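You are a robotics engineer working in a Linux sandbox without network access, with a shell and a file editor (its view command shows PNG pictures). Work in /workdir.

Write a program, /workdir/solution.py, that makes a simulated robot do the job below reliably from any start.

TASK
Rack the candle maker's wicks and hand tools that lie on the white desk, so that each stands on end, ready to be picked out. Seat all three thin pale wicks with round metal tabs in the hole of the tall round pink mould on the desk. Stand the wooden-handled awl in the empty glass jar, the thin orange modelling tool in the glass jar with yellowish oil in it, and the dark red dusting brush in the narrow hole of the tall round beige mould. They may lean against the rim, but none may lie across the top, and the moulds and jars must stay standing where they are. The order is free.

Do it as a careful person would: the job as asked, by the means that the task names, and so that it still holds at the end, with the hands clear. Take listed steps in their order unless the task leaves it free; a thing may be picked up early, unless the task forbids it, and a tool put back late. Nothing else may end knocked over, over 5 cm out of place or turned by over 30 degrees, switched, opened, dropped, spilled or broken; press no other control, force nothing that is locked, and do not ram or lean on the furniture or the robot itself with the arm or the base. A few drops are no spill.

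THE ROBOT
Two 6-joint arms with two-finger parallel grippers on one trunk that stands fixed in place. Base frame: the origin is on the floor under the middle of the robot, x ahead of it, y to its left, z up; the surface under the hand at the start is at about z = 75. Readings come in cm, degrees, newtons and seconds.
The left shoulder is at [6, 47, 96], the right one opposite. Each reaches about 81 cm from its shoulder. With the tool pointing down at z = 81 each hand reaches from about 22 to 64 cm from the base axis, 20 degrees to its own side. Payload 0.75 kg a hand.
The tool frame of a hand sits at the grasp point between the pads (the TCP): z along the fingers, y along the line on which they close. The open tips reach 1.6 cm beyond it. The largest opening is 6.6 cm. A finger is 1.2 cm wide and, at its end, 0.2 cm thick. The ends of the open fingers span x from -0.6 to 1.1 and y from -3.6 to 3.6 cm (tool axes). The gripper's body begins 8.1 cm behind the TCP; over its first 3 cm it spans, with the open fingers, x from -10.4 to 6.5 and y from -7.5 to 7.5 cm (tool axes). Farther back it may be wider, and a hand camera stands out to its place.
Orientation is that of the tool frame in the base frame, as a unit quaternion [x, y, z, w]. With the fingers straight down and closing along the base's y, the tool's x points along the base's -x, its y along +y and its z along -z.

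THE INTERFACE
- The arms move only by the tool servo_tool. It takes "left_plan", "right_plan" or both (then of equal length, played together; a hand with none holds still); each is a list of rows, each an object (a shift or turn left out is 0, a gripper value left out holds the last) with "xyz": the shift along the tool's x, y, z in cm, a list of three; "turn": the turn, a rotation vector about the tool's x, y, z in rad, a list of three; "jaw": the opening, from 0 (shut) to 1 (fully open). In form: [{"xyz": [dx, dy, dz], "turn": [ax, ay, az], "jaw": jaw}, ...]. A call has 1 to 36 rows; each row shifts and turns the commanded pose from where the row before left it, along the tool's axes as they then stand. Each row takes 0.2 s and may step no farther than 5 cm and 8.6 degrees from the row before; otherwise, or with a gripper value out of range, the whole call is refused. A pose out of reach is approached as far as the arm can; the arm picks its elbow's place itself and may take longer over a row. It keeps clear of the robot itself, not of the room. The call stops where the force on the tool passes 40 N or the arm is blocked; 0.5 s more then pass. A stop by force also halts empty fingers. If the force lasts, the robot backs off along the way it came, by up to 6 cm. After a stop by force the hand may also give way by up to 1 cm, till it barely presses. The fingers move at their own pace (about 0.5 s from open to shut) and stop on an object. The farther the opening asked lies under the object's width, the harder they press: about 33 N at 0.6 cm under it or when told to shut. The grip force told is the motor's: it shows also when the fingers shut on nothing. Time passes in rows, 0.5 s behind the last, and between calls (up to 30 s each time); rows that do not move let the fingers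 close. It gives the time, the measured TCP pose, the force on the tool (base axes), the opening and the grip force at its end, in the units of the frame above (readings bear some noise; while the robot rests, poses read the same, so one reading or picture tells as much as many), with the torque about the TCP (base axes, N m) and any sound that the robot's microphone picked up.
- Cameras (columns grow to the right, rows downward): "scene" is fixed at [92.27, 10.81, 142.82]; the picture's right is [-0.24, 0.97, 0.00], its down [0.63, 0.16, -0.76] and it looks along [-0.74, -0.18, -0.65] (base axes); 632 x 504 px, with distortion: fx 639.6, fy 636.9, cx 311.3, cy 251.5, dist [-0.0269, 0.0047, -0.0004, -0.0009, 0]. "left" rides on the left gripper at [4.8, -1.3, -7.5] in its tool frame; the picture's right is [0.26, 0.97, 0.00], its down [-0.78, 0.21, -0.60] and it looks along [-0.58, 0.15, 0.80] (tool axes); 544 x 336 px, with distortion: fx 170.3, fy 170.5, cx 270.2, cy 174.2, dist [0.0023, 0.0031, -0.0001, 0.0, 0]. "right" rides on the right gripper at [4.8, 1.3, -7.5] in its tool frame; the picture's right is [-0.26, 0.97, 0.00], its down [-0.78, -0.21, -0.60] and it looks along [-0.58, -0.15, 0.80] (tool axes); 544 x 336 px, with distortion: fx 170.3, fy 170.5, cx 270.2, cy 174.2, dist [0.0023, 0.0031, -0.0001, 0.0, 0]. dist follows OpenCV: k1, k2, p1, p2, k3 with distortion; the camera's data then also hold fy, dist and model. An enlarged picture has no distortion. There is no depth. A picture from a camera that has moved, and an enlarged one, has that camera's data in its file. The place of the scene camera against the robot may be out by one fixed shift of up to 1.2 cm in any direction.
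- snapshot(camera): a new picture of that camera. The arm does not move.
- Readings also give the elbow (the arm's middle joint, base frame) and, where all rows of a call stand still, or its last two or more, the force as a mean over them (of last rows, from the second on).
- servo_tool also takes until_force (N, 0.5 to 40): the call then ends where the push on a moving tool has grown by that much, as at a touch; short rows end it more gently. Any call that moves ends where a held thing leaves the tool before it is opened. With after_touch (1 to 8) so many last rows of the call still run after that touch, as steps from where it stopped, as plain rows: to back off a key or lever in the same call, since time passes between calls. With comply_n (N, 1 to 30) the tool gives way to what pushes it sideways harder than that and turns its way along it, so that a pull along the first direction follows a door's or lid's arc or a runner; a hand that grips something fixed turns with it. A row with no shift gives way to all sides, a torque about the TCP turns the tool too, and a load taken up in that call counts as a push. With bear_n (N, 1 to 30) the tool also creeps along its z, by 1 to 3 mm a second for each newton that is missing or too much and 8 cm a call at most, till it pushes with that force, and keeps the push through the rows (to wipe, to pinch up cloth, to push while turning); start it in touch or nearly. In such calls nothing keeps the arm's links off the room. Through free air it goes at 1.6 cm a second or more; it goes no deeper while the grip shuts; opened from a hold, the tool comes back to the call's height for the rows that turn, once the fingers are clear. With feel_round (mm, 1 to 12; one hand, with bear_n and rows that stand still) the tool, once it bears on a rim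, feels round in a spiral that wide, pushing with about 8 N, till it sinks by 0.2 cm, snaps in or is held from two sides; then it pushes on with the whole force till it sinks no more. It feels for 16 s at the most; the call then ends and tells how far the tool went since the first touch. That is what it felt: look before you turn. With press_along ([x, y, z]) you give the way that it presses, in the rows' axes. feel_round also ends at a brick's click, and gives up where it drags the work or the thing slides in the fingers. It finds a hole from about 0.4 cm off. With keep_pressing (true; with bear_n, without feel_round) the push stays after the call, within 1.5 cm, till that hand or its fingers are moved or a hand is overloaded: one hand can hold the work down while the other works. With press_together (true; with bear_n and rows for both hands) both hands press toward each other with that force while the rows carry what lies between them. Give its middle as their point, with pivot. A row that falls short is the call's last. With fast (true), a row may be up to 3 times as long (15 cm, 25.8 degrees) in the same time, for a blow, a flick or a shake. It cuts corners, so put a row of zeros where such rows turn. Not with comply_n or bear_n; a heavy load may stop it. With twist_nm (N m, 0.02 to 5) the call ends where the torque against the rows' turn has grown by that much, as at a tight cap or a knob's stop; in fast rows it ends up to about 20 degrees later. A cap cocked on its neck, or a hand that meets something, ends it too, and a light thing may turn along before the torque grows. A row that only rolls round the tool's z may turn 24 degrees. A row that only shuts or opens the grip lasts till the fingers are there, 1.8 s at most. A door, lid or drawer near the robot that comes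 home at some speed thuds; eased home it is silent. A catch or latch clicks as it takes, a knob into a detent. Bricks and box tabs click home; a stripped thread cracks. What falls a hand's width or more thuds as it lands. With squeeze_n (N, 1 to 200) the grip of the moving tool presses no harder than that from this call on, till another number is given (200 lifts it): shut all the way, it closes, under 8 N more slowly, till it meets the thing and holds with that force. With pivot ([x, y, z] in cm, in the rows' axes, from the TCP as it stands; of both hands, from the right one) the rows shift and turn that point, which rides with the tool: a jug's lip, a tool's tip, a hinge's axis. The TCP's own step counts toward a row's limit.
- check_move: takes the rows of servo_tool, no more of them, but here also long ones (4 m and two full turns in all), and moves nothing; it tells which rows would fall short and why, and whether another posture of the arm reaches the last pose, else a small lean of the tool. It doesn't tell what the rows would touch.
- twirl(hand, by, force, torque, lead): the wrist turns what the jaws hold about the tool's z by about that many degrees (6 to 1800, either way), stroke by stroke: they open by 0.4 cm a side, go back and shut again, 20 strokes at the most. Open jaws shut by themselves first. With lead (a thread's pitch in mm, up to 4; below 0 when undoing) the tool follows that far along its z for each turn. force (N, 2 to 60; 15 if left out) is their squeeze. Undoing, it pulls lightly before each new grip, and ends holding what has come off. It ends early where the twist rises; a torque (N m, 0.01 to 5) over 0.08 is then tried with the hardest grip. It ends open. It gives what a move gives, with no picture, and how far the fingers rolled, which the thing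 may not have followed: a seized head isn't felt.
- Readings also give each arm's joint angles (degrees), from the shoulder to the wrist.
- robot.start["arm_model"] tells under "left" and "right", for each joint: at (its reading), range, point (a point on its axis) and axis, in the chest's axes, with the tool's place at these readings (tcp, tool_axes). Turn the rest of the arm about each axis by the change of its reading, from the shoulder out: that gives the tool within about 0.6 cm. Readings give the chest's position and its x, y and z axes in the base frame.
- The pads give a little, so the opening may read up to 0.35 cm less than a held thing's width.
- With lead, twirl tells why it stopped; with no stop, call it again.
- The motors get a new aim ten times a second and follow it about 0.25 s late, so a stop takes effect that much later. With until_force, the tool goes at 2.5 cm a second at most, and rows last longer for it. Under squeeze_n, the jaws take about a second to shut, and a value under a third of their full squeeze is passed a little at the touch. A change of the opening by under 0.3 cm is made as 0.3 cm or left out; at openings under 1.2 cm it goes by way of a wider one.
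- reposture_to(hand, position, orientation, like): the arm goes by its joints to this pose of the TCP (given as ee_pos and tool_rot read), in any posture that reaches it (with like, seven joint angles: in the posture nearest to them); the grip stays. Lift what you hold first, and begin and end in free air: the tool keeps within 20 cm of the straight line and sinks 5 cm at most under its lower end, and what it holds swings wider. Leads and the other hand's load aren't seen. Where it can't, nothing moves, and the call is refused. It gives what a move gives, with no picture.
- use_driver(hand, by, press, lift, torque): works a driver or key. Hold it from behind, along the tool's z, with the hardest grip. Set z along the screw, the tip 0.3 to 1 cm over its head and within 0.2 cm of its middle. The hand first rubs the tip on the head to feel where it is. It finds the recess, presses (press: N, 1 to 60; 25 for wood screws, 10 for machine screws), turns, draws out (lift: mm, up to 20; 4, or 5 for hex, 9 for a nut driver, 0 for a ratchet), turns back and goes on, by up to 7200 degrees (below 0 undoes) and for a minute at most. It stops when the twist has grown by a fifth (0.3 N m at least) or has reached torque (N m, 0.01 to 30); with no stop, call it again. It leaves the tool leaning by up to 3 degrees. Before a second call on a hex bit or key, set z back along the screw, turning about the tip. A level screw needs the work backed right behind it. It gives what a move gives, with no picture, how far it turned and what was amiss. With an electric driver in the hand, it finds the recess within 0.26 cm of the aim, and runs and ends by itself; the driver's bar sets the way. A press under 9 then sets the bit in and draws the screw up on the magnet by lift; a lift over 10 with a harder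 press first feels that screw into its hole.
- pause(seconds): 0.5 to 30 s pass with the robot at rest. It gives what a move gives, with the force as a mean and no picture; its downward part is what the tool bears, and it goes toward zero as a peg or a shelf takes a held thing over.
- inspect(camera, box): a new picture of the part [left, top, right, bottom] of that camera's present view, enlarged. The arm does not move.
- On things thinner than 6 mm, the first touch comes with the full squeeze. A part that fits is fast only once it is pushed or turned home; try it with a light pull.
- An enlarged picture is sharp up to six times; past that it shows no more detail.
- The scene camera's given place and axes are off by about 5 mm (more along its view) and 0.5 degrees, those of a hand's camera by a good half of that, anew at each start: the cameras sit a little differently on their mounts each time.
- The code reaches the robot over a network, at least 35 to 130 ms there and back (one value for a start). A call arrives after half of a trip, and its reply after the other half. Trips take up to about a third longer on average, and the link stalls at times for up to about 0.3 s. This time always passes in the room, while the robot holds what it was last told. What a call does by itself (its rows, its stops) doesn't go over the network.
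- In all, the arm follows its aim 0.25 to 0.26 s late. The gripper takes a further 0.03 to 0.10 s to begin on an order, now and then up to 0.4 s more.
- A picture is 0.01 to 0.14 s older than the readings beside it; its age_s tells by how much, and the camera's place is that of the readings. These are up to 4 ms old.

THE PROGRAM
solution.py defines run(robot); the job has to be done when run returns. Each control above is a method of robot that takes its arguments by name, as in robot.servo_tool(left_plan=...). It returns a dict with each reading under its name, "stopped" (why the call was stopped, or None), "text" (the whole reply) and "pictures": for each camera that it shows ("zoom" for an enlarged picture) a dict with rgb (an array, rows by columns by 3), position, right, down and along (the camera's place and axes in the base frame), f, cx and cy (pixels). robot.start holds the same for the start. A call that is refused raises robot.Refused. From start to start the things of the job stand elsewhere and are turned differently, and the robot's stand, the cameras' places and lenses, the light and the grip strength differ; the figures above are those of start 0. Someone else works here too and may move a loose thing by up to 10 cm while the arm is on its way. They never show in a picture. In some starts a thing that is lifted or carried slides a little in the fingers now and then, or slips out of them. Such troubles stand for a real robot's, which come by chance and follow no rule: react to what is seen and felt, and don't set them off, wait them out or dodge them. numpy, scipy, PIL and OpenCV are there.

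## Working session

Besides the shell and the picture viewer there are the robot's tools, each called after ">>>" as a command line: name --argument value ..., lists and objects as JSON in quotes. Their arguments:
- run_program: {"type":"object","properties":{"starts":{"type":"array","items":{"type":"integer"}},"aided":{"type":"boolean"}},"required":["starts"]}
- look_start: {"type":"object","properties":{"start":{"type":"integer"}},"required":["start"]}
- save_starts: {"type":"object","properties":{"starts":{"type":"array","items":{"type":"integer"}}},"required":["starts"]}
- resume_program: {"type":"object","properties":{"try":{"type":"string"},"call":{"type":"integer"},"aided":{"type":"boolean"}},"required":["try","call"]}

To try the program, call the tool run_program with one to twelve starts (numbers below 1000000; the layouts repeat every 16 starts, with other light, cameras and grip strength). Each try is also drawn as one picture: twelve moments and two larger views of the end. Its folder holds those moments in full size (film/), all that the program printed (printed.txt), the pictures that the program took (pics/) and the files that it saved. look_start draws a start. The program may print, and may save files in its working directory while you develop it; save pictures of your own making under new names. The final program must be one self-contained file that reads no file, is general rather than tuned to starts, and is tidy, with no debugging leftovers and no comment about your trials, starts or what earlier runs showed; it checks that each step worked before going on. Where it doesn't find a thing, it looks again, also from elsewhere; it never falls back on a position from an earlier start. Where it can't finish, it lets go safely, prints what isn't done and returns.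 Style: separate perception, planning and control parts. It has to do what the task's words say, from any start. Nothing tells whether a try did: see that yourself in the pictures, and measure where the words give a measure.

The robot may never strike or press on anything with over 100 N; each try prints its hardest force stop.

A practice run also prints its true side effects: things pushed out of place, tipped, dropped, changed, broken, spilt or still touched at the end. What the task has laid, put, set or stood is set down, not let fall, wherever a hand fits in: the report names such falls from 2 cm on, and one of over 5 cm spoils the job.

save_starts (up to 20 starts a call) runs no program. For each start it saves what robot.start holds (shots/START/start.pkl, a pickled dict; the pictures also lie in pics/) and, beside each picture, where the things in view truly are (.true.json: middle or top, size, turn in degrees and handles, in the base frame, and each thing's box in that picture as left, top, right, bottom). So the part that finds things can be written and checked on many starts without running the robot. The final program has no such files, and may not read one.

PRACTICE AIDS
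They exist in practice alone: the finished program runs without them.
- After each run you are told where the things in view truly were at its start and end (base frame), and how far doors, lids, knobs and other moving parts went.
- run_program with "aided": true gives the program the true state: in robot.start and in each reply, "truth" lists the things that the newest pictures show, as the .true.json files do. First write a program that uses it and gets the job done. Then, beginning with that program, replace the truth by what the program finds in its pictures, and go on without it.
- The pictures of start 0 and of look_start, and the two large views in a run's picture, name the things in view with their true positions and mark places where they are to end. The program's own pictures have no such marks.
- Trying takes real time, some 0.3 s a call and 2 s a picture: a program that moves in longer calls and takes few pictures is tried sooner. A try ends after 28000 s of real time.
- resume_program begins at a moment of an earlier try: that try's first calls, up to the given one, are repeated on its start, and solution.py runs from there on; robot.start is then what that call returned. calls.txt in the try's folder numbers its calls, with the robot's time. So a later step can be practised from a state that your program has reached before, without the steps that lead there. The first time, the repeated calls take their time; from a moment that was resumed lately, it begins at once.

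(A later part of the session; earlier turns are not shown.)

```bash
cd /workdir && cat src/5_job.py
```

```text
# ======================================================================================
# The job
# ======================================================================================

ROUNDS, SEATING_TRIES = 22, 5
FAIR_COST = 8.0             # a rod whose grasp costs more waits for the others
LOOKOUTS = ((36, 36), (50, 22), (34, 12), (46, -2))     # for the left hand; the right one's are opposite


class Job:
    """Surveys the desk, racks one rod, checks it, and begins again."""

    def __init__(self, robot):
        self.arms = {hand: Arm(robot, hand) for hand in HANDS}
        self.eyes = Eyes(robot)
        self.desk = Desk()
        self.rests = {hand: plan_rest(arm.kin, self.eyes.scene.place) for hand, arm in self.arms.items()}
        self.held = None        # the rod that is being carried, in its hand's tool axes
        self.misses = 0         # picks that have failed in a row

    # Getting about

    def other(self, arm):
        return next(each for each in self.arms.values() if each is not arm)

    def go_to(self, arm, joints, held=None):
        start = arm.commanded_joints()
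        if np.abs(start - joints).max() > 0.5 * DEG:
            arm.travel(plan_transit(arm.kin, start, joints, arm.gap, self.desk, self.other(arm).body(), held))

    def rest(self, *arms, held=None):
        """Parks the arms; one that is hindered first draws up and toward its place."""
        for arm in arms:
            goal = self.rests[arm.hand]
            for attempt in range(3):
                with contextlib.suppress(Setback):
                    if attempt:
                        arm.shift(4 * UP + 4 * unit(level(arm.kin.forward(goal).pos - arm.pose.pos)))
                    self.go_to(arm, goal, held)
                    break

    @staticmethod
    @contextlib.contextmanager
    def trying(arm, joints):
        """Marks the posture as one to shun if the step fails."""
        try:
            yield
        except Setback as setback:
            if not isinstance(setback, Surprise):
                arm.kin.snags.append(joints)
            raise

    def watch(self, arm, target, eyes=(), **options):
        """Points the hand's camera at the target."""
        joints = plan_viewpoint(arm.kin, target, self.desk, self.other(arm).body(), eyes, **options)
        if joints is None:
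            raise Setback(f"the {arm.hand} hand finds no place to look from")
        with self.trying(arm, joints):
            arm.set_jaws(FULL_OPENING)
            self.go_to(arm, joints)

    def anchor(self, by):
        """Shifts all that is known, and the scene camera with it, to agree with the working hand."""
        self.desk.shift(by)
        self.eyes.scene.place = self.eyes.scene.place + by

    # Finding things

    def take_in(self, camera):
        """Adds what the camera shows to what has been seen in this survey, lined up by the holders."""
        plan = self.eyes.plan(camera)
        holders = find_holders(plan, self.desk)
        offsets = [self.desk.holders[kind].mouth - holders[kind].mouth for kind in filter(self.sees, holders)]
        off = np.median([each for each in offsets if np.linalg.norm(each) < 6] or [np.zeros(3)], 0)
        self.desk.holders.update({kind: holders[kind].shifted(off) for kind in holders if not self.sees(kind)})
        rods = find_rods(plan.but(place=plan.place + off), self.desk)
        if camera != "scene":       # it places a rod less truly, so it has to see it better to count
            rods = clearest(self.desk.lying + [replace(rod, score=rod.score - 0.15) for rod in rods], self.desk, 3.5)
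        self.desk.lying = rods

    def check_neighbours(self, arm):
        """Makes sure that the holders round the hand haven't been moved, as far as the scene camera sees them."""
        eye = self.eyes.scene.place
        for holder in self.desk.holders.values():
            near = holder.score and np.linalg.norm(level(holder.mouth - arm.pose.pos)) < 22
            if (near and all(sight_gap(each.body(), eye, holder.at(3)) > 6 for each in self.arms.values())
                    and not self.eyes.holder("scene", holder, [holder.mouth])):
                raise Surprise(f"the {holder.kind.name} is not where it was seen")

    def sees(self, holder_kind):
        return holder_kind in self.desk.holders and self.desk.holders[holder_kind].score > 0

    def survey(self, arms):
        """Looks at the desk anew: with the scene camera, and then, for as long as the caller asks
        for more, with the arms' cameras from over each part of it."""
        self.desk.lying = []
        for holder in self.desk.holders.values():
            holder.score = 0.0
        self.take_in("scene")
        if len(self.desk.holders) == len(HOLDER_KINDS):
            yield
        for arm in arms:
            for x, y in LOOKOUTS:
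                with contextlib.suppress(Setback):
                    self.watch(arm, np.array([x, y if arm.hand == "left" else -y, DESK_Z]), steepness=69)
                    self.take_in(arm.hand)
            self.rest(arm)
        yield

    def next_grasp(self):
        """The grasp for the next rod, or None, and whether a kind that was due went without one."""
        kins, best, passed_over = [arm.kin for arm in self.arms.values()], None, False
        for kind in self.desk.wanted():
            rods = [rod for rod in self.desk.lying if rod.kind is kind and self.sees(kind.holder)]
            grasp = None
            for grasp in filter(None, (plan_grasp(kins, rod, self.desk, self.eyes.scene.place) for rod in rods)):
                if grasp.cost < FAIR_COST:
                    return grasp, passed_over
                if not best or grasp.cost < best.cost:
                    best = grasp
            passed_over |= not grasp
        return best, passed_over

    def choose(self):
        """The grasp for the next rod, or None. If a rod is amiss, or after several misses, every
        camera has its say first."""
        grasp = None
        for _ in self.survey(self.arms.values()):
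            grasp, passed_over = self.next_grasp()
            if not passed_over and self.misses < 3:
                break
        return grasp

    def recount(self, kind, most, arm, in_place=False):
        """Looks how many of the kind, so many at most, stand in its holder: from more sides, if they
        are fewer than expected. The arm's camera helps; it may be in place already."""
        holder, known = self.desk.holders[kind.holder], self.desk.mates(kind)
        top = holder.at(kind.length - 1) + 0.25 * kind.length * np.array([EX, -EX, EY, -EY])
        views, eyes = [], []
        for look in range(5):
            if look > in_place:
                self.watch(arm, holder.mouth, eyes, steepness=48)
            view = self.eyes.holder(arm.hand if look else "scene", holder, top)
            if look or view:
                eyes.append(arm.eye if look else view.place)
            views += [view] if view else []
            if len(views) > 1:
                found = find_standing(views, kind, holder, known, most)
                if len(found) >= len(known) or look == 4:
                    self.desk.racked = [rod for rod in self.desk.racked if rod.kind is not kind]
                    self.desk.racked += [rod.shifted(-holder.mouth) for rod in found]
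                    return

    # Picking up and putting back

    def hover(self, arm, grasp):
        """Brings the open hand over the rod, and gives the rod as the hand's camera shows it."""
        rod = grasp.rod
        self.go_to(arm, grasp.joints)
        arm.set_jaws(FULL_OPENING)
        for _ in range(3):
            before, rod = rod, self.eyes.lying(arm.hand, rod, 4.0)
            if not rod:
                self.desk.blanks.append(before.middle)
                break
            off = level(rod.middle - before.middle)
            self.anchor(off)
            if np.linalg.norm(off) > 2.0 + 0.5 * self.misses:
                break
            arm.move(grasp_pose(rod, grasp.style).shifted(hover_offset(rod, grasp.style)))
            if np.linalg.norm(off) < 1.0:
                if self.misses < 2:
                    self.check_neighbours(arm)
                return rod
        raise (Setback if self.misses > 1 else Surprise)(f"the {grasp.rod.kind.name} is not where it was seen")

    def pick(self, arm, grasp):
        """Pinches the rod. Gives the pose in which it was taken."""
        rod = self.hover(arm, grasp)
        kind, pose = rod.kind, grasp_pose(rod, grasp.style)
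        arm.set_jaws(kind.opening)
        try:
            arm.move(pose.shifted(2.2 * UP))
            arm.settle(pose.pos + 2.0 * UP, within=0.25, tries=1)
            near = self.eyes.lying(arm.hand, rod, 1.2)
            if not near:
                raise Setback(f"the {kind.name} is not seen under the fingers")
            along = unit(level(rod.axis))       # from so near, its ends may be out of sight
            rod = near.shifted(along * (along @ (rod.middle - near.middle)))
            pose = grasp_pose(rod, grasp.style)
            arm.shift(pose.pos + 0.9 * UP - arm.pose.pos, step=0.6)
            if not arm.feel_down(pose.pos, 1.8):
                raise Setback("the fingers did not meet the desk")
            taken = arm.pose
            held = rod.shifted((taken.pos[2] - pose.pos[2]) * UP).in_tool(taken)
            arm.set_jaws(0.0, wait=1)
            if not arm.holding:
                raise Setback(f"the jaws missed the {kind.name}")
        except Setback:
            with contextlib.suppress(Setback):
                arm.set_jaws(kind.opening)
            arm.shift(HOVER * UP)
            raise
        self.held = Rod(kind, held.foot * [1, 0, 1], unit(held.axis * [1, 0, 1]))
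        self.desk.lying.remove(min(self.desk.lying, key=lambda lying: np.linalg.norm(lying.middle - rod.middle)))
        return taken

    def put_back(self, arm, taken):
        """Lays the held rod down where it was taken."""
        over = arm.kin.inverse(taken.shifted(LIFT * UP), 1)
        try:
            self.go_to(arm, over, self.held)
        except Setback:
            arm.reposture(over)
        with contextlib.suppress(Setback):      # if it meets something early, it rests on that
            arm.move(taken.shifted(2.0 * UP))
            arm.feel_down(taken.pos + 0.2 * UP, 0.0)
        arm.set_jaws(self.held.kind.opening, wait=1)
        self.held = None
        arm.shift(HOVER * UP)

    # Standing it in its holder

    def measure(self, arm, wary, rough):
        """Finds the held rod against its holder, from as many sides as it takes. If wary, it breaks
        off when the scene camera loses sight of the holder, which may have been moved."""
        kind, helper = self.held.kind, self.other(arm)
        if not arm.holding:
            raise Surprise(f"the {kind.name} has left the fingers")
        holder, expected = self.desk.holders[kind.holder], self.held.in_base(arm.pose)
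        by_tab = kind.tab and not rough
        rod, sightings, eyes = expected, [], []
        for look in range(4):
            if look > (0 if rough else 1):
                self.watch(helper, holder.mouth, eyes, axis=expected.axis)
            points = [rod.foot] if by_tab else [rod.foot, rod.at(kind.body[1] - 2)]
            view = self.eyes.holder(helper.hand if look else "scene", holder, points)
            if wary and not look and not view:
                raise Setback(f"the {holder.kind.name} is no longer seen in its place")
            if by_tab:
                sighting = view and sight_tab(view, rod)
            else:
                sighting = view and sight_rod(view.without(self.desk.standing()), rod,
                                              3.0 if rough else 1.2, 0.05 if look else 0.01)
            if look or sighting:
                eyes.append(helper.eye if look else view.place)
            if not sighting:
                continue
            for others in [sightings] + [[each] for each in sightings]:     # a wrong one may be left out
                fused, doubt = fuse([*others, sighting], expected)
                if others and doubt < (1.0 if rough else kind.play):
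                    off = level(expected.at(kind.grips[0]) - fused.at(kind.grips[0]))
                    self.anchor(off)
                    self.held = fused.shifted(off).in_tool(arm.pose)
                    return
                rod = fused if np.isfinite(doubt) else rod
            sightings.append(sighting)
        raise Setback(f"the {kind.name} can't be made out over the {holder.kind.name}")

    def present(self, arm, plan, foot):
        """Brings the held rod upright as planned, with its foot at that place from the holder's mouth."""
        target = self.desk.holders[self.held.kind.holder].mouth + foot
        pose = arm.pose
        change = turn_between(pose.rot @ self.held.axis, plan.axis)
        arm.shift(target - change @ pose.rot @ self.held.foot - pose.pos, change @ arm.command.rot, step=0.7)
        arm.settle(target, self.held.foot)

    def seat(self, arm, wary):
        """Stands the held rod in its holder and lets go."""
        kind = self.held.kind
        holder = self.desk.holders[kind.holder]
        plan = plan_seating(arm.kin, self.held, self.desk, self.eyes.scene.place)
        if not plan:
            raise Setback(f"the {arm.hand} hand finds no way to the {holder.kind.name}")

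        def foot():
            return self.held.in_base(arm.pose).foot - holder.mouth

        with self.trying(arm, plan.joints):
            self.go_to(arm, plan.joints, self.held)
            if wary:
                self.check_neighbours(arm)
            self.measure(arm, wary, rough=True)
            if self.held.in_base(arm.pose).axis @ plan.axis < np.cos(10 * DEG):
                raise Surprise(f"the {kind.name} has turned in the fingers")
            self.present(arm, plan, plan.gate)
            try:
                for _ in range(3):
                    self.present(arm, plan, plan.entry)
                    self.measure(arm, wary, rough=False)
                    if np.linalg.norm(level(foot() - plan.entry)) < 0.25 * holder.kind.hole:
                        break
                else:
                    raise Setback(f"the {kind.name} does not come to rest over the hole")
                arm.settle(holder.mouth + plan.entry, self.held.foot)
                arm.feel_down(holder.mouth + plan.seat, 0.0, self.held.foot, step=0.5)
                if foot()[2] > plan.seat[2] + 1.3:
                    raise Setback(f"the {kind.name} caught on its way in")
            except Setback:
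                arm.shift((plan.gate[2] - foot()[2]) * UP, step=1.0)
                raise
        self.desk.racked.append(self.held.in_base(arm.pose).shifted(-holder.mouth))
        self.held = None
        arm.set_jaws(kind.release, wait=2)
        arm.shift(BACK_OFF * plan.away, step=1.0)

    def rack(self, grasp):
        """Takes a rod to its holder. If it won't go in, it is laid down again."""
        arm, kind = self.arms[grasp.hand], grasp.rod.kind
        helper, racked = self.other(arm), len(self.desk.mates(kind))
        self.misses += 1
        with self.trying(arm, grasp.joints):
            taken = self.pick(arm, grasp)
        self.misses, wary = 0, True
        for attempt in range(SEATING_TRIES + 2):
            try:
                if not attempt:
                    arm.shift(LIFT * UP + max(30 - taken.pos[0], 0) * EX)
                else:
                    self.rest(helper)
                    self.rest(arm, held=self.held)
                    before = self.desk.holders[kind.holder].mouth
                    any(self.sees(kind.holder) for _ in self.survey([helper]))
                    wary = np.linalg.norm(self.desk.holders[kind.holder].mouth - before) > 0.5
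                if attempt < SEATING_TRIES and self.sees(kind.holder):
                    self.seat(arm, wary)
                else:
                    arm.kin.snags.append(grasp.joints)
                    self.put_back(arm, taken)
            except Setback as setback:
                print(f"Trying again: {setback}")
                self.held = self.held if arm.holding else None
            if not self.held:
                break
        self.rest(arm)
        self.recount(kind, racked + 1, helper, in_place=len(self.desk.mates(kind)) > racked)

    # The whole

    def confirm(self):
        """Looks anew at all that stands in the holders."""
        for _ in self.survey(self.arms.values()):
            if all(map(self.sees, HOLDER_KINDS)):
                break
        for kind in ROD_KINDS:
            if kind.holder in self.desk.holders:
                arm = self.arms["left" if self.desk.holders[kind.holder].mouth[1] > 0 else "right"]
                self.recount(kind, kind.count - sum(rod.kind is kind for rod in self.desk.lying), arm)
                self.rest(arm)

    def run(self):
        confirmed = False
        for _ in range(ROUNDS):
            self.rest(*self.arms.values())
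            try:
                grasp = self.desk.wanted() and self.choose()
                if grasp:
                    confirmed = False
                    self.rack(grasp)
                elif confirmed:
                    break
                else:
                    self.confirm()
                    confirmed = True
            except Setback as setback:
                print(f"Trying again: {setback}")
        self.rest(*self.arms.values())
        for kind in self.desk.wanted():
            print(f"Not done: {self.desk.missing(kind)} {kind.name} not seen standing in the {kind.holder.name}.")
        if not self.desk.wanted():
            print("All wicks and tools stand in their holders.")


def run(robot):
    Job(robot).run()
```

```bash
cd /workdir && cat src/1_head.py src/3_planning.py; cat dev/build.sh
```

```text
"""Racks a candle maker's wicks and hand tools: each is stood on end in its mould or jar.

Every loose thing is treated as a rod. One hand pinches it off the desk under the eye of its own
camera and turns it upright; the scene camera and the other hand's camera then measure where its
foot is against the mouth of its holder, and it is lowered to the holder's floor and let go.

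Parts: things and geometry, perception, planning, control, and the job that ties them together.
Lengths are in cm and in the base frame, angles in radians unless they say otherwise.
"""
import contextlib
import copy
import itertools
from dataclasses import dataclass, field, replace
from typing import NamedTuple

import cv2
import numpy as np
from scipy.spatial.transform import Rotation

# ======================================================================================
# Things and geometry
# ======================================================================================

DEG = np.pi / 180
EX, EY, UP = np.eye(3)
DESK_Z = 75.0
WORK_X, WORK_Y = (19.0, 66.0), (-56.0, 50.0)      # the part of the desk that the hands reach
HANDS = ("left", "right")


@dataclass(frozen=True)
class HolderKind:
    """A round mould or jar. Heights count from the desk."""
    name: str
    radius: float
    height: float
    hole: float             # radius
    floor: float            # to which a rod is lowered
    colour: tuple           # redness and yellowness against the white desk; of a jar, its content's
    glass: bool = False


@dataclass(frozen=True)
class RodKind:
    """A long thing. Distances count from its foot, the end that goes into the holder."""
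    name: str
    count: int
    holder: HolderKind
    profile: tuple          # (distance, radius) from foot to head
    colour: tuple
    body: tuple             # the stretch that has that colour
    rest: tuple             # height of foot and head over the desk where it lies
    grips: tuple            # where it may be held, the best first
    opening: float          # of the jaws as they go round it
    release: float          # the same as they let go
    slant: float            # liked best between the fingers and the square to the rod, degrees
    lean: float             # with which it is set down, degrees
    seat: float             # of its foot from the holder's middle, the way that it leans
    play: float             # the doubt about its foot's place that the hole leaves room for
    tab: float = 0.0        # radius of the disc at its foot
    reversible: bool = False

    @property
    def length(self):
        return self.profile[-1][0]

    @property
    def thickness(self):
        return 2 * self.radius(self.grips[0])

    def radius(self, distance):
        return np.interp(distance, *zip(*self.profile))


PINK_MOULD = HolderKind("pink mould", radius=3.4, height=6.0, hole=2.0, floor=2.1, colour=(0.88, -0.37))
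BEIGE_MOULD = HolderKind("beige mould", radius=3.5, height=6.0, hole=1.5, floor=3.4, colour=(0.04, 0.1))
EMPTY_JAR = HolderKind("empty jar", radius=3.1, height=6.8, hole=2.85, floor=0.7, colour=(), glass=True)
OIL_JAR = replace(EMPTY_JAR, name="jar with oil", colour=(0.1, 0.36))
HOLDER_KINDS = (PINK_MOULD, BEIGE_MOULD, OIL_JAR, EMPTY_JAR)

WICK = RodKind(
    "wick", 3, PINK_MOULD, profile=((0, 0.1), (10, 0.1)),
    colour=(0.04, 0.13), body=(0.4, 10), rest=(0.58, 0.08), grips=(7.8, 7.0),
    opening=1.5, release=0.8, slant=5, lean=0, seat=0.65, play=0.27, tab=0.58)
MODELLING_TOOL = RodKind(
    "modelling tool", 1, OIL_JAR,
    profile=((0, 0.05), (1.2, 0.35), (2.6, 0.17), (3.3, 0.17), (3.35, 0.28), (5, 0.45),
             (12.2, 0.45), (13.85, 0.28), (13.9, 0.17), (14.6, 0.17), (16, 0.35), (17.2, 0.05)),
    colour=(0.37, 0.88), body=(3.35, 13.85), rest=(0.45, 0.45), grips=(10.2, 9.4, 11.0),
    opening=2.4, release=2.4, slant=20, lean=27, seat=-1.6, play=0.7, reversible=True)
AWL = RodKind(
    "awl", 1, EMPTY_JAR,
    profile=((0, 0.03), (5.1, 0.12), (5.15, 0.35), (5.95, 0.37), (6, 0.45), (9, 0.72), (13, 0.8),
             (13.8, 0.45)),
    colour=(0.27, 0.49), body=(6, 13.8), rest=(0.65, 0.8), grips=(10.6, 11.6, 9.6),
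    opening=3.2, release=3.2, slant=20, lean=27, seat=-1.6, play=0.8)
BRUSH = RodKind(
    "brush", 1, BEIGE_MOULD,
    profile=((0, 0.27), (8, 0.53), (11.5, 0.48), (13.6, 0.55), (14.8, 0.68), (16.2, 0.2)),
    colour=(0.56, -0.05), body=(0, 11.5), rest=(0.45, 0.68), grips=(8.6, 9.8, 7.4, 11),
    opening=2.6, release=2.6, slant=20, lean=15, seat=-0.2, play=0.35)
ROD_KINDS = (WICK, MODELLING_TOOL, AWL, BRUSH)


def unit(v):
    return v / np.maximum(np.linalg.norm(v, axis=-1, keepdims=True), 1e-9)


def level(v):
    """The horizontal part of a vector."""
    return v * [1.0, 1.0, 0.0]


def heading(azimuth, elevation=0.0):
    azimuth, elevation = np.broadcast_arrays(azimuth, elevation)
    flat = np.cos(elevation)
    return np.stack([flat * np.cos(azimuth), flat * np.sin(azimuth), np.sin(elevation)], -1)


def turn(axis, angle):
    """Rotation matrices about unit axes."""
    return Rotation.from_rotvec(np.asarray(angle)[..., None] * axis).as_matrix()


def turn_between(a, b):
    """The least rotation that takes the unit vector a to b."""
    normal = np.cross(a, b)
    return turn(unit(normal), np.arctan2(np.linalg.norm(normal, axis=-1), np.sum(a * b, -1)))


def segment_distance(points, a, b):
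    share = np.clip(np.sum((points - a) * (b - a), -1) / np.sum((b - a) ** 2, -1), 0, 1)
    return np.linalg.norm(points - a - share[..., None] * (b - a), axis=-1)


def combinations(*choices):
    """One array for each list of choices; together they run through all combinations."""
    return np.array(np.meshgrid(*choices, indexing="ij"), float).reshape(len(choices), -1)


class Pose(NamedTuple):
    """Place and axes of a hand's tool frame; it may also hold a whole batch of them."""
    pos: np.ndarray
    rot: np.ndarray

    def shifted(self, by):
        return Pose(self.pos + by, self.rot)

    def pick(self, index):
        return Pose(self.pos[index], self.rot[index])


@dataclass(eq=False)
class Rod:
    """A long thing in space; it may also hold a whole batch of places for it."""
    kind: RodKind
    foot: np.ndarray
    axis: np.ndarray
    score: float = 0.0

    def at(self, distance):
        if np.ndim(distance):
            return self.foot[..., None, :] + distance[:, None] * self.axis[..., None, :]
        return self.foot + distance * self.axis

    @property
    def head(self):
        return self.at(self.kind.length)

    @property
    def middle(self):
        """Of its body."""
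        return self.at(np.mean(self.kind.body))

    def shifted(self, by):
        return replace(self, foot=self.foot + by)

    def reversed(self):
        return replace(self, foot=self.head, axis=-self.axis)

    def in_tool(self, pose):
        return Rod(self.kind, (self.foot - pose.pos) @ pose.rot, self.axis @ pose.rot)

    def in_base(self, pose):
        return Rod(self.kind, pose.pos + pose.rot @ self.foot, pose.rot @ self.axis)


def lying_rod(kind, middle, direction):
    """The rod as it rests on the desk, with its head that way from the middle of its body."""
    along = unit(level(direction))
    foot = level(middle) - np.mean(kind.body) * along + (DESK_Z + kind.rest[0]) * UP
    return Rod(kind, foot, unit(kind.length * along + (kind.rest[1] - kind.rest[0]) * UP))


@dataclass(eq=False)
class Holder:
    """A mould or jar in its place. Its score is 0 while it is only remembered, not seen."""
    kind: HolderKind
    mouth: np.ndarray
    score: float = 0.0
    axis: np.ndarray = field(default_factory=UP.copy)

    def at(self, height):
        return self.mouth + np.multiply.outer(np.subtract(height, self.kind.height), UP)

    def shifted(self, by):
        return replace(self, mouth=self.mouth + by)


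@dataclass
class Desk:
    """What is known of the things. Racked rods are kept relative to their holder's mouth."""
    holders: dict = field(default_factory=dict)
    lying: list = field(default_factory=list)
    racked: list = field(default_factory=list)
    blanks: list = field(default_factory=list)      # places where a close look found no rod

    def standing(self):
        return [rod.shifted(self.holders[rod.kind.holder].mouth) for rod in self.racked
                if rod.kind.holder in self.holders]

    def mates(self, kind):
        return [rod for rod in self.racked if rod.kind is kind]

    def missing(self, kind):
        return kind.count - len(self.mates(kind))

    def wanted(self):
        """The kinds of rods that aren't all racked yet."""
        return list(filter(self.missing, ROD_KINDS))

    def shift(self, by):
        for holder in self.holders.values():
            holder.mouth = holder.mouth + by
        for rod in self.lying:
            rod.foot = rod.foot + by


class Setback(Exception):
    """A step did not work out; the job takes a new look at the desk and tries again."""


class Surprise(Setback):
    """A thing is not where it was seen, which is no fault of the way the arm came to it."""



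# ======================================================================================
# Planning
# ======================================================================================

FINGERS_DOWN = np.diag([-1.0, 1.0, -1.0])
FULL_OPENING = 6.6
FINGERTIP = np.array([0.25, 0.0, 1.6])            # middle of the fingers' ends, tool axes
STAND_FRONT, STAND_TOP = 17.6, 83.3               # the board that carries the arms
TURRET, TURRET_RADIUS = (6.0, 47.0, 100.0), 11.0  # top of the left arm's base; the right one is opposite
CLUTTER_FRONT, CLUTTER_TOP = 60.0, 86.0           # the back of the desk, where other things stand
HOVER = 7.5                                       # over a grasp, for the first close look
LIFT = 11.0                                       # over a grasp, before the rod is turned
GATE, ENTRY = 2.8, 0.8                            # of a rod's foot over the mouth, for a rough and a fine aim
SAG = 1.5                                         # of a rising arm under its commanded way
BACK_OFF = 6.0                                    # from a rod that was let go


class Kinematics:
    """Closed-form kinematics of one arm, with the measures from the robot's own arm model.

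    The joints are waist, shoulder, elbow, forearm roll, wrist pitch and wrist roll, with their
    signs turned so that both arms share the formulas."""

    MOVING = [0, 1, 3, 4, 5, 6]
    TOOL = np.array([[0.0, 0, 1], [0, 1, 0], [-1, 0, 0]])

    def __init__(self, start, hand):
        model = start["arm_model"][hand]
        point, axis = np.array(model["point"]), np.array(model["axis"])
        upper, fore, tool = point[3] - point[1], point[5] - point[3], model["tcp"] - point[5]
        self.hand = hand
        self.snags = []         # postures in which a step went wrong; plans shun them
        self.shoulder = point[1] + start["chest position"]
        self.upper, self.fore, self.tool = (np.linalg.norm(v) for v in (upper, fore, tool))
        self.crook = np.arccos(upper[2] / self.upper) * np.sign(upper @ fore - upper[2] * fore[2])
        self.crook -= model["at"][1] * DEG
        self.signs = np.sign([axis[0] @ UP, 1, 1, axis[4] @ fore, 1, axis[6] @ tool])
        self.low, self.high = np.array(model["range"])[self.MOVING].T * DEG
        pose, camera = read_pose(start, hand), start["pictures"][hand]
        self.camera = (camera["position"] - pose.pos) @ pose.rot
        self.gaze = unit(camera["along"] - 0.33 * np.asarray(camera["down"])) @ pose.rot     # past the fingers

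    def from_reading(self, degrees):
        return np.array(degrees)[self.MOVING] * DEG * self.signs

    def to_reading(self, joints):
        return np.insert(joints * self.signs / DEG, 2, 0.0).tolist()

    def elbow(self, joints):
        return self.shoulder + self.upper * heading(joints[..., 0], np.pi / 2 - self.crook - joints[..., 1])

    def forward(self, joints):
        waist, shoulder, elbow, roll, pitch, twist = joints.T
        fore = turn(UP, waist) @ turn(EY, shoulder + elbow - np.pi / 2)
        hand = fore @ turn(EX, roll) @ turn(EY, pitch) @ turn(EX, twist)
        return Pose(self.elbow(joints) + self.fore * fore[..., 0] + self.tool * hand[..., 0], hand @ self.TOOL)

    def inverse(self, pose, bend):
        """Joints for poses, with the wrist pitched to the side that bend (+1 or -1) gives."""
        x, y, z = (pose.pos - self.tool * pose.rot[..., 2] - self.shoulder).T
        waist, out = np.arctan2(y, x), np.hypot(x, y)
        span = np.hypot(out, z)
        cosine = (self.upper ** 2 + span ** 2 - self.fore ** 2) / (2 * self.upper * span)
        upper = np.arctan2(out, z) - np.arccos(np.clip(cosine, -1, 1))
        fore = np.arctan2(self.upper * np.cos(upper) - z, out - self.upper * np.sin(upper))
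        wrist = np.swapaxes(turn(UP, waist) @ turn(EY, fore), -1, -2) @ pose.rot @ self.TOOL.T
        return np.stack([waist, upper - self.crook, fore + np.pi / 2 - upper + self.crook,
                         np.arctan2(bend * wrist[..., 1, 0], -bend * wrist[..., 2, 0]),
                         bend * np.arccos(np.clip(wrist[..., 0, 0], -1, 1)),
                         np.arctan2(bend * wrist[..., 0, 1], bend * wrist[..., 0, 2])], -1)

    def slack(self, joints):
        """Degrees left to the nearest joint limit, to a stretched arm or to a straight wrist."""
        to_limit = np.minimum(joints - self.low, self.high - joints).min(-1)
        to_stretch = joints[..., 2] - self.crook - 20 * DEG
        to_straight = np.abs(joints[..., 4]) - 6 * DEG
        return np.minimum.reduce([to_limit, to_stretch, to_straight]) / DEG

    def hull(self, opening):
        """Points that outline the hand, in tool axes."""
        def box(*spans):
            grid = combinations(*(np.linspace(a, b, int(np.ceil((b - a) / 2.6)) + 1) for a, b in spans))
            return grid.T[np.any([(g == a) | (g == b) for g, (a, b) in zip(grid, spans)], 0)]

        parts = [box((-1.7, 3.0), (-7.5, 7.5), (-9.7, -7.6)),
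                 box((-3.2, 2.0), (-2.5, 2.5), (-22.0, -9.7)),
                 box((-10.4, -5.3), (-2.5, 2.5), (-13.5, -9.3)),
                 box(*((c - 1.2, c + 1.2) for c in self.camera + [0.4, 0, 0]))]
        for z in (1.6, 0.9, 0.2, -0.6, -1.6, -3.0, -4.5, -6.5):
            back, front, thick = (np.interp(z, (-6.5, -4.5, 1.6), sizes)
                                  for sizes in ((-1.9, -2.2, -0.2), (2.3, 2.8, 0.7), (2.4, 2.3, 0.2)))
            outer = opening / 2 + thick
            parts.append(combinations((back, (back + front) / 2, front), (-outer, 0, outer), (z,)).T)
        return np.vstack(parts)

    def body(self, pose, joints, opening):
        """Balls (middles, radii) round hand and forearm; they grow with what the readings may be off."""
        hull = self.hull(opening)
        hand = pose.pos[..., None, :] + hull @ np.swapaxes(pose.rot, -1, -2)
        wrist = (pose.pos - self.tool * pose.rot[..., 2])[..., None, :]
        share = np.linspace(0.1, 1, 8)[:, None]
        forearm = wrist + share * (self.elbow(joints)[..., None, :] - wrist)
        doubt = np.minimum(0.3 + 0.06 * np.linalg.norm(hull, axis=1), 1.2)
        return np.concatenate([hand, forearm], -2), np.r_[doubt, np.full(len(share), 4.0)]


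def clearance(balls, desk, skip=None, touching=False, clutter_front=CLUTTER_FRONT):
    """Least distance of the balls from the robot's stand, the desk and all on it but the rod skip.

    With touching, the fingers (the smallest balls) may come down to the desk."""
    points, radii = balls
    x, y, z = np.moveaxis(points, -1, 0)

    def corner(a, b):
        return np.hypot(np.maximum(a, 0), np.maximum(b, 0)) + np.minimum(np.maximum(a, b), 0)

    gaps = [np.where(touching & (radii < 0.6), np.inf, z - DESK_Z),
            corner(x - STAND_FRONT, z - STAND_TOP), corner(clutter_front - x, z - CLUTTER_TOP) + 0.5,
            corner(np.hypot(x - TURRET[0], np.abs(y) - TURRET[1]) - TURRET_RADIUS, z - TURRET[2])]
    for holder in desk.holders.values():
        aside = np.linalg.norm(points[..., :2] - holder.mouth[:2], axis=-1)
        gaps.append(corner(aside - holder.kind.radius, z - holder.mouth[2]))
    for rod in desk.lying + desk.standing():
        if rod is not skip:
            gaps.append(segment_distance(points, rod.foot, rod.head) - rod.kind.thickness / 2)
    return (np.minimum.reduce(gaps) - radii).min(-1)


def shortfall(value, wanted, scale):
    """A cost that is 0 from the wanted value up and 1 at scale under it."""
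    return (np.maximum(wanted - value, 0) / scale) ** 2


def stations_cost(kin, stations, bend, openings, desk, **allowances):
    """Cost of going straight through batches of poses, infinite where the arm can't, and the joints
    at the first of them."""
    joints = np.array([kin.inverse(pose, bend) for pose in stations])
    slack = kin.slack(joints).min(0)
    swing = np.abs(np.diff(joints, axis=0)).max((0, 2), initial=0.0)
    able = (slack > 4) & (swing < 70 * DEG)
    room = np.full(len(slack), -np.inf)
    if able.any():
        room[able] = np.min([clearance(kin.body(pose.pick(able), q[able], opening), desk, **allowances)
                             for pose, q, opening in zip(stations, joints, openings)], 0)
    cost = shortfall(slack, 18, 10) + shortfall(room, 0.8, 0.5) + shortfall(room, 2.5, 3) + 0.5 * swing ** 2
    for snag in kin.snags:
        cost += 3 * np.exp(-np.sum((joints[0] - snag) ** 2, -1) / 0.5)
    return np.where(room > -0.3, cost, np.inf), joints[0]


def sight_gap(balls, eye, target):
    """How far the balls stay from the line of sight."""
    return (segment_distance(balls[0], target, eye) - balls[1]).min(-1)


def hidden_share(balls, eye, mouth):
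    """How much of a holder's mouth and of the space over it the balls hide from the eye."""
    spots = mouth + np.r_[2.8 * heading(np.arange(0, 360, 72) * DEG), np.outer((0, 1.5, 3.5), UP)]
    return np.mean([ramp(sight_gap(balls, eye, spot), 1.6, 0.3) for spot in spots], 0)


class Grasp(NamedTuple):
    cost: float
    hand: str
    rod: Rod
    style: np.ndarray       # grip distance, side of the hand toward the foot, slant, roll
    pose: Pose
    joints: np.ndarray      # hovering over it


class Seating(NamedTuple):
    cost: float
    axis: np.ndarray        # of the rod
    joints: np.ndarray      # at the gate
    gate: np.ndarray        # three places of the rod's foot, from the holder's mouth
    entry: np.ndarray
    seat: np.ndarray
    away: np.ndarray        # the hand's way out


def grasp_pose(rod, style):
    """The pose with the open fingers round the lying rod and down on the desk."""
    grip, side, slant, roll = style
    along = unit(level(rod.axis))
    square = np.c_[-along, np.cross(UP, along), -UP] @ turn(UP, (1 - side) * np.pi / 2)
    rot = turn(along, roll * DEG) @ turn(np.cross(UP, along), slant * DEG) @ square
    tip_height = 0.45 * np.abs(rot[..., 2, 0]) + (rod.kind.opening / 2 + 0.2) * np.abs(rot[..., 2, 1])
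    point = rod.at(grip)
    beyond = (DESK_Z + tip_height - point[..., 2]) / rot[..., 2, 2]
    return Pose(point + beyond[..., None] * rot[..., 2] - rot @ FINGERTIP, rot)


def hover_offset(rod, style):
    """From a grasp to over the middle of the rod, where the hand's camera takes in both its ends."""
    return HOVER * UP + level(rod.middle - rod.at(style[0]))


def grasp_options(kin, rod, original, desk):
    """The ways for one hand to take the rod, the cheapest first."""
    kind = rod.kind
    slants = (-10, 0, 5, 10, 20) if kind.tab else (-10, 0, 10, 18, 25, 32)
    styles = combinations(kind.grips, (1, -1), slants, (0, -5, 5, -10, 10, -16, 16))
    poses = grasp_pose(rod, styles)
    stations = [poses.shifted(by) for by in (*np.linspace(hover_offset(rod, styles), 2.5 * UP, 3), 0, LIFT * UP)]
    openings = [FULL_OPENING] + [kind.opening] * 4
    cost, joints = stations_cost(kin, stations, 1, openings, desk, skip=original, touching=True)
    grip, _, slant, roll = styles
    meeting = (kind.opening / 2 + 0.2) * np.sin((np.abs(roll) + 4) * DEG)       # height at which the tips shut
    cost += 0.25 * np.abs(grip - kind.grips[0]) + ((slant - kind.slant) / 20) ** 2 + (roll / 15) ** 2
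    cost += 4 * (meeting / (rod.at(grip)[:, 2] - DESK_Z)) ** 4
    return [Grasp(cost[i], kin.hand, rod, styles[:, i], poses.pick(i), joints[i])
            for i in np.argsort(cost) if np.isfinite(cost[i])]


def plan_seating(kin, held, desk, eye, step=15):
    """The best way to stand the held rod (in tool axes) in its holder, in sight of the eye."""
    kind, holder = held.kind, desk.holders[held.kind.holder]
    spin, way, bend = combinations(np.arange(0, 360, step) * DEG, np.arange(0, 360, 2 * step) * DEG, (1, -1))
    axis = heading(way, (90 - kind.lean) * DEG)
    rot = turn_between(UP, axis) @ turn(UP, spin) @ turn_between(held.axis, UP)
    seat = kind.seat * heading(way) + (holder.kind.floor - holder.kind.height) * UP
    mates = desk.mates(kind)
    back = unit(-level(rot[..., 2]))
    entry = max(kind.seat, 0) * heading(way) + ENTRY * UP
    gate = level(entry) + GATE * UP + (2.0 if mates else 0.0) * unit(heading(way) + 0.5 * back)
    away = unit(back + 0.35 * UP)
    seated = Pose(holder.mouth + seat - rot @ held.foot, rot)
    above = seated.shifted(entry - seat)
    stations = [seated.shifted(gate - seat), above, seated, seated.shifted(BACK_OFF * away)]
    cost, joints = stations_cost(kin, stations, bend, [kind.release] * 4, desk,
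                                 clutter_front=max(CLUTTER_FRONT, holder.mouth[0] + holder.kind.radius + 1))
    able = np.isfinite(cost)
    if not able.any():
        return None
    cost[able] += 5 * hidden_share(kin.body(above.pick(able), joints[able], 0.0), eye, holder.mouth)
    if kind.count > 1:      # they go round the hole, so that the last place is left on the hand's side
        sides = [unit(level(mate.foot)) for mate in mates] + [back] * (len(mates) < kind.count - 1)
        cost += sum(2 * (np.sum(heading(way) * side, -1) - np.cos(2 * np.pi / kind.count)) ** 2 for side in sides)
        to_helper = unit(level(kin.shoulder * [1, -1, 1] - holder.mouth))       # whose camera has to see past the hand
        cost += 2 * ramp(back @ to_helper, 0.7, 0.9)
    else:
        cost += 0.3 * (1 - heading(way) @ EX) + shortfall(np.arccos(axis @ unit(eye - holder.mouth)) / DEG, 42, 15)
    track = np.r_[np.linspace(gate, entry, 5), np.linspace(entry, seat, 5)]
    for mate in mates:
        cost += shortfall(segment_distance(track, mate.foot, mate.head), kind.tab + 0.5, 0.25).mean(0)
    best = np.argmin(cost)
    return Seating(cost[best], axis[best], joints[best], gate[best], entry[best], seat[best], away[best])


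def plan_grasp(kins, rod, desk, eye):
    """The grasp that serves best both to take the rod and to stand it in its holder."""
    best = None
    for kin, way in itertools.product(kins, [rod, rod.reversed()] if rod.kind.reversible else [rod]):
        tried = set()
        for grasp in grasp_options(kin, way, rod, desk):
            hold = tuple(grasp.style[1:3])
            if hold in tried or (best and grasp.cost >= best.cost):
                continue
            tried.add(hold)
            seating = plan_seating(kin, way.in_tool(grasp.pose), desk, eye, step=30)
            if seating:
                cost = grasp.cost + seating.cost + 0.1 * np.abs(seating.joints - grasp.joints).sum()
                if not best or cost < best.cost:
                    best = grasp._replace(cost=cost)
    return best


def plan_viewpoint(kin, target, desk, other, eyes, axis=UP, steepness=36):
    """Joints from which the hand's camera sees the target and the space over it past the other
    arm's balls, from another side of the axis than the eyes that already look, and out of their way."""
    toward = np.arctan2(*(kin.shoulder - target)[1::-1])
    azimuth, elevation, distance, roll, bend = combinations(
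        toward + np.arange(-90, 91, 15) * DEG, (steepness + np.array([-9, 0, 9, 20])) * DEG, (27, 33, 40),
        np.array([0, 180]) * DEG, (1, -1))
    outward = heading(azimuth, elevation)
    rot = (turn(outward, roll) @ turn(UP, azimuth + np.pi) @ turn(EY, elevation) @ kin.TOOL
           @ turn_between(kin.gaze, UP))
    camera = target + 2.5 * UP + distance[:, None] * outward
    poses = Pose(camera - rot @ kin.camera, rot)
    cost, joints = stations_cost(kin, [poses], bend, [FULL_OPENING], desk)
    cost += 0.03 * distance + ((elevation - steepness * DEG) / (25 * DEG)) ** 2 + 0.1 * np.abs(joints[:, 3:]).sum(1)
    for eye in eyes:
        cost += 6 * (outward @ unit(eye - target)) ** 4
        cost += 2 * (unit(np.cross(axis, outward)) @ unit(np.cross(axis, eye - target))) ** 4
    for i in np.flatnonzero(np.isfinite(cost)):
        balls = kin.body(poses.pick(i), joints[i], FULL_OPENING)
        apart = balls_apart(balls, other)
        cost[i] += shortfall(apart, 8, 2) + shortfall(clearance(balls, desk), 4, 2) if apart > 3 else np.inf
        cost[i] += 8 * hidden_share((other[0], other[1] + 0.8), camera[i], target)
        cost[i] += sum(8 * hidden_share(balls, eye, target) for eye in eyes[:1])
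        for rod in desk.standing():
            if np.linalg.norm(level(rod.foot - target)) > 4:
                stem = rod.at(np.linspace(0, rod.kind.length, 12))
                cost[i] += shortfall(sight_gap((stem, 0.5), camera[i], target), 3, 2.5)
    return joints[np.argmin(cost)] if np.isfinite(cost).any() else None


def plan_rest(kin, eye):
    """Joints with which the arm hides the least of the desk from the eye and is out of the other's way."""
    side = np.sign(kin.shoulder[1])
    pos = combinations((8, 16, 24, 32, 40), side * np.array([24, 32, 42, 52, 60]), (102, 110)).T
    poses = Pose(pos, np.tile(FINGERS_DOWN, (len(pos), 1, 1)))
    cost, joints = stations_cost(kin, [poses], 1, [FULL_OPENING], Desk())
    cost += shortfall(np.linalg.norm(level(pos - kin.shoulder), axis=1), 22, 1)
    cost += 0.02 * np.linalg.norm(pos - [24, side * 32, 102], axis=1)
    spots = combinations(np.arange(22, 60, 4), np.arange(-46, 42, 4), (DESK_Z + 2,)).T[:, None]
    for i in np.flatnonzero(cost < 10):
        cost[i] += 0.2 * np.sum(sight_gap(kin.body(poses.pick(i), joints[i], FULL_OPENING), eye, spots) < 1.5)
    return joints[np.argmin(cost)]


def balls_apart(a, b):
    gaps = np.linalg.norm(a[0][..., ::2, None, :] - b[0][::2], axis=-1)
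    return (gaps - a[1][::2, None] - b[1][::2]).min()


def plan_transit(kin, start, goal, opening, desk, other, held=None):
    """Joints along a free way between two postures. The wrist turns evenly while the tool goes
    straight over the desk, in an arch no higher than it needs."""
    ends = kin.forward(np.array([start, goal])).pos
    best, best_room = None, -np.inf
    for rise, pull in ((0, 0), (4, 0), (8, 0), (13, 0), (8, 8), (19, 0), (13, 14)):
        steps = max(np.abs(goal - start).max() / (5 * DEG), (np.linalg.norm(ends[1] - ends[0]) + 3 * rise) / 2.5)
        share = np.linspace(0, 1, int(steps) + 3)[:, None]
        bulge = rise * UP + pull * unit(level(kin.shoulder - ends.mean(0)))
        done = share * share * (3 - 2 * share) if rise else share
        track = ends[0] + done * (ends[1] - ends[0]) + np.sin(np.pi * share) * bulge
        joints = start + done * (goal - start)
        for _ in range(8):
            pos = kin.forward(joints).pos
            slope = np.stack([(kin.forward(joints + 1e-4 * e).pos - pos) / 1e-4 for e in np.eye(6)[:3]], -1)
            across = np.swapaxes(slope, 1, 2)
            change = np.linalg.solve(across @ slope + 20 * np.eye(3), across @ (track - pos)[..., None])
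            joints[:, :3] += np.clip(change[..., 0], -0.2, 0.2)
            joints[:, 2] = np.clip(joints[:, 2], kin.crook + 20 * DEG, kin.high[2] - 5 * DEG)
        poses = kin.forward(joints)
        points, radii = kin.body(poses, joints, opening)
        if held:
            stem = held.at(np.linspace(0, held.kind.length, 8))
            points = np.concatenate([points, poses.pos[:, None] + stem @ np.swapaxes(poses.rot, 1, 2)], 1)
            radii = np.r_[radii, np.full(len(stem), 1.0)]
        room = clearance((points - SAG * UP, radii), desk)
        wanted = np.minimum(2.5, np.minimum(room[0] + 15 * share, room[-1] + 15 * (1 - share)) - 0.3)[:, 0]
        spare = min((room - wanted).min(), balls_apart((points[::2], radii), other) - 3)
        if spare > best_room:
            best, best_room = joints, spare
        if spare >= 0:
            break
    return best



cd /workdir
python - <<'P'
parts=[open('src/'+f).read().strip('\n') for f in ('1_head.py','2_perception.py','3_planning.py','4_control.py','5_job.py')]
open('solution.py','w').write('\n\n\n'.join(parts)+'\n')
P
[ "$1" = final ] || cat dev/debug.py >> solution.py
python -c "exec(open('solution.py').read())"
```

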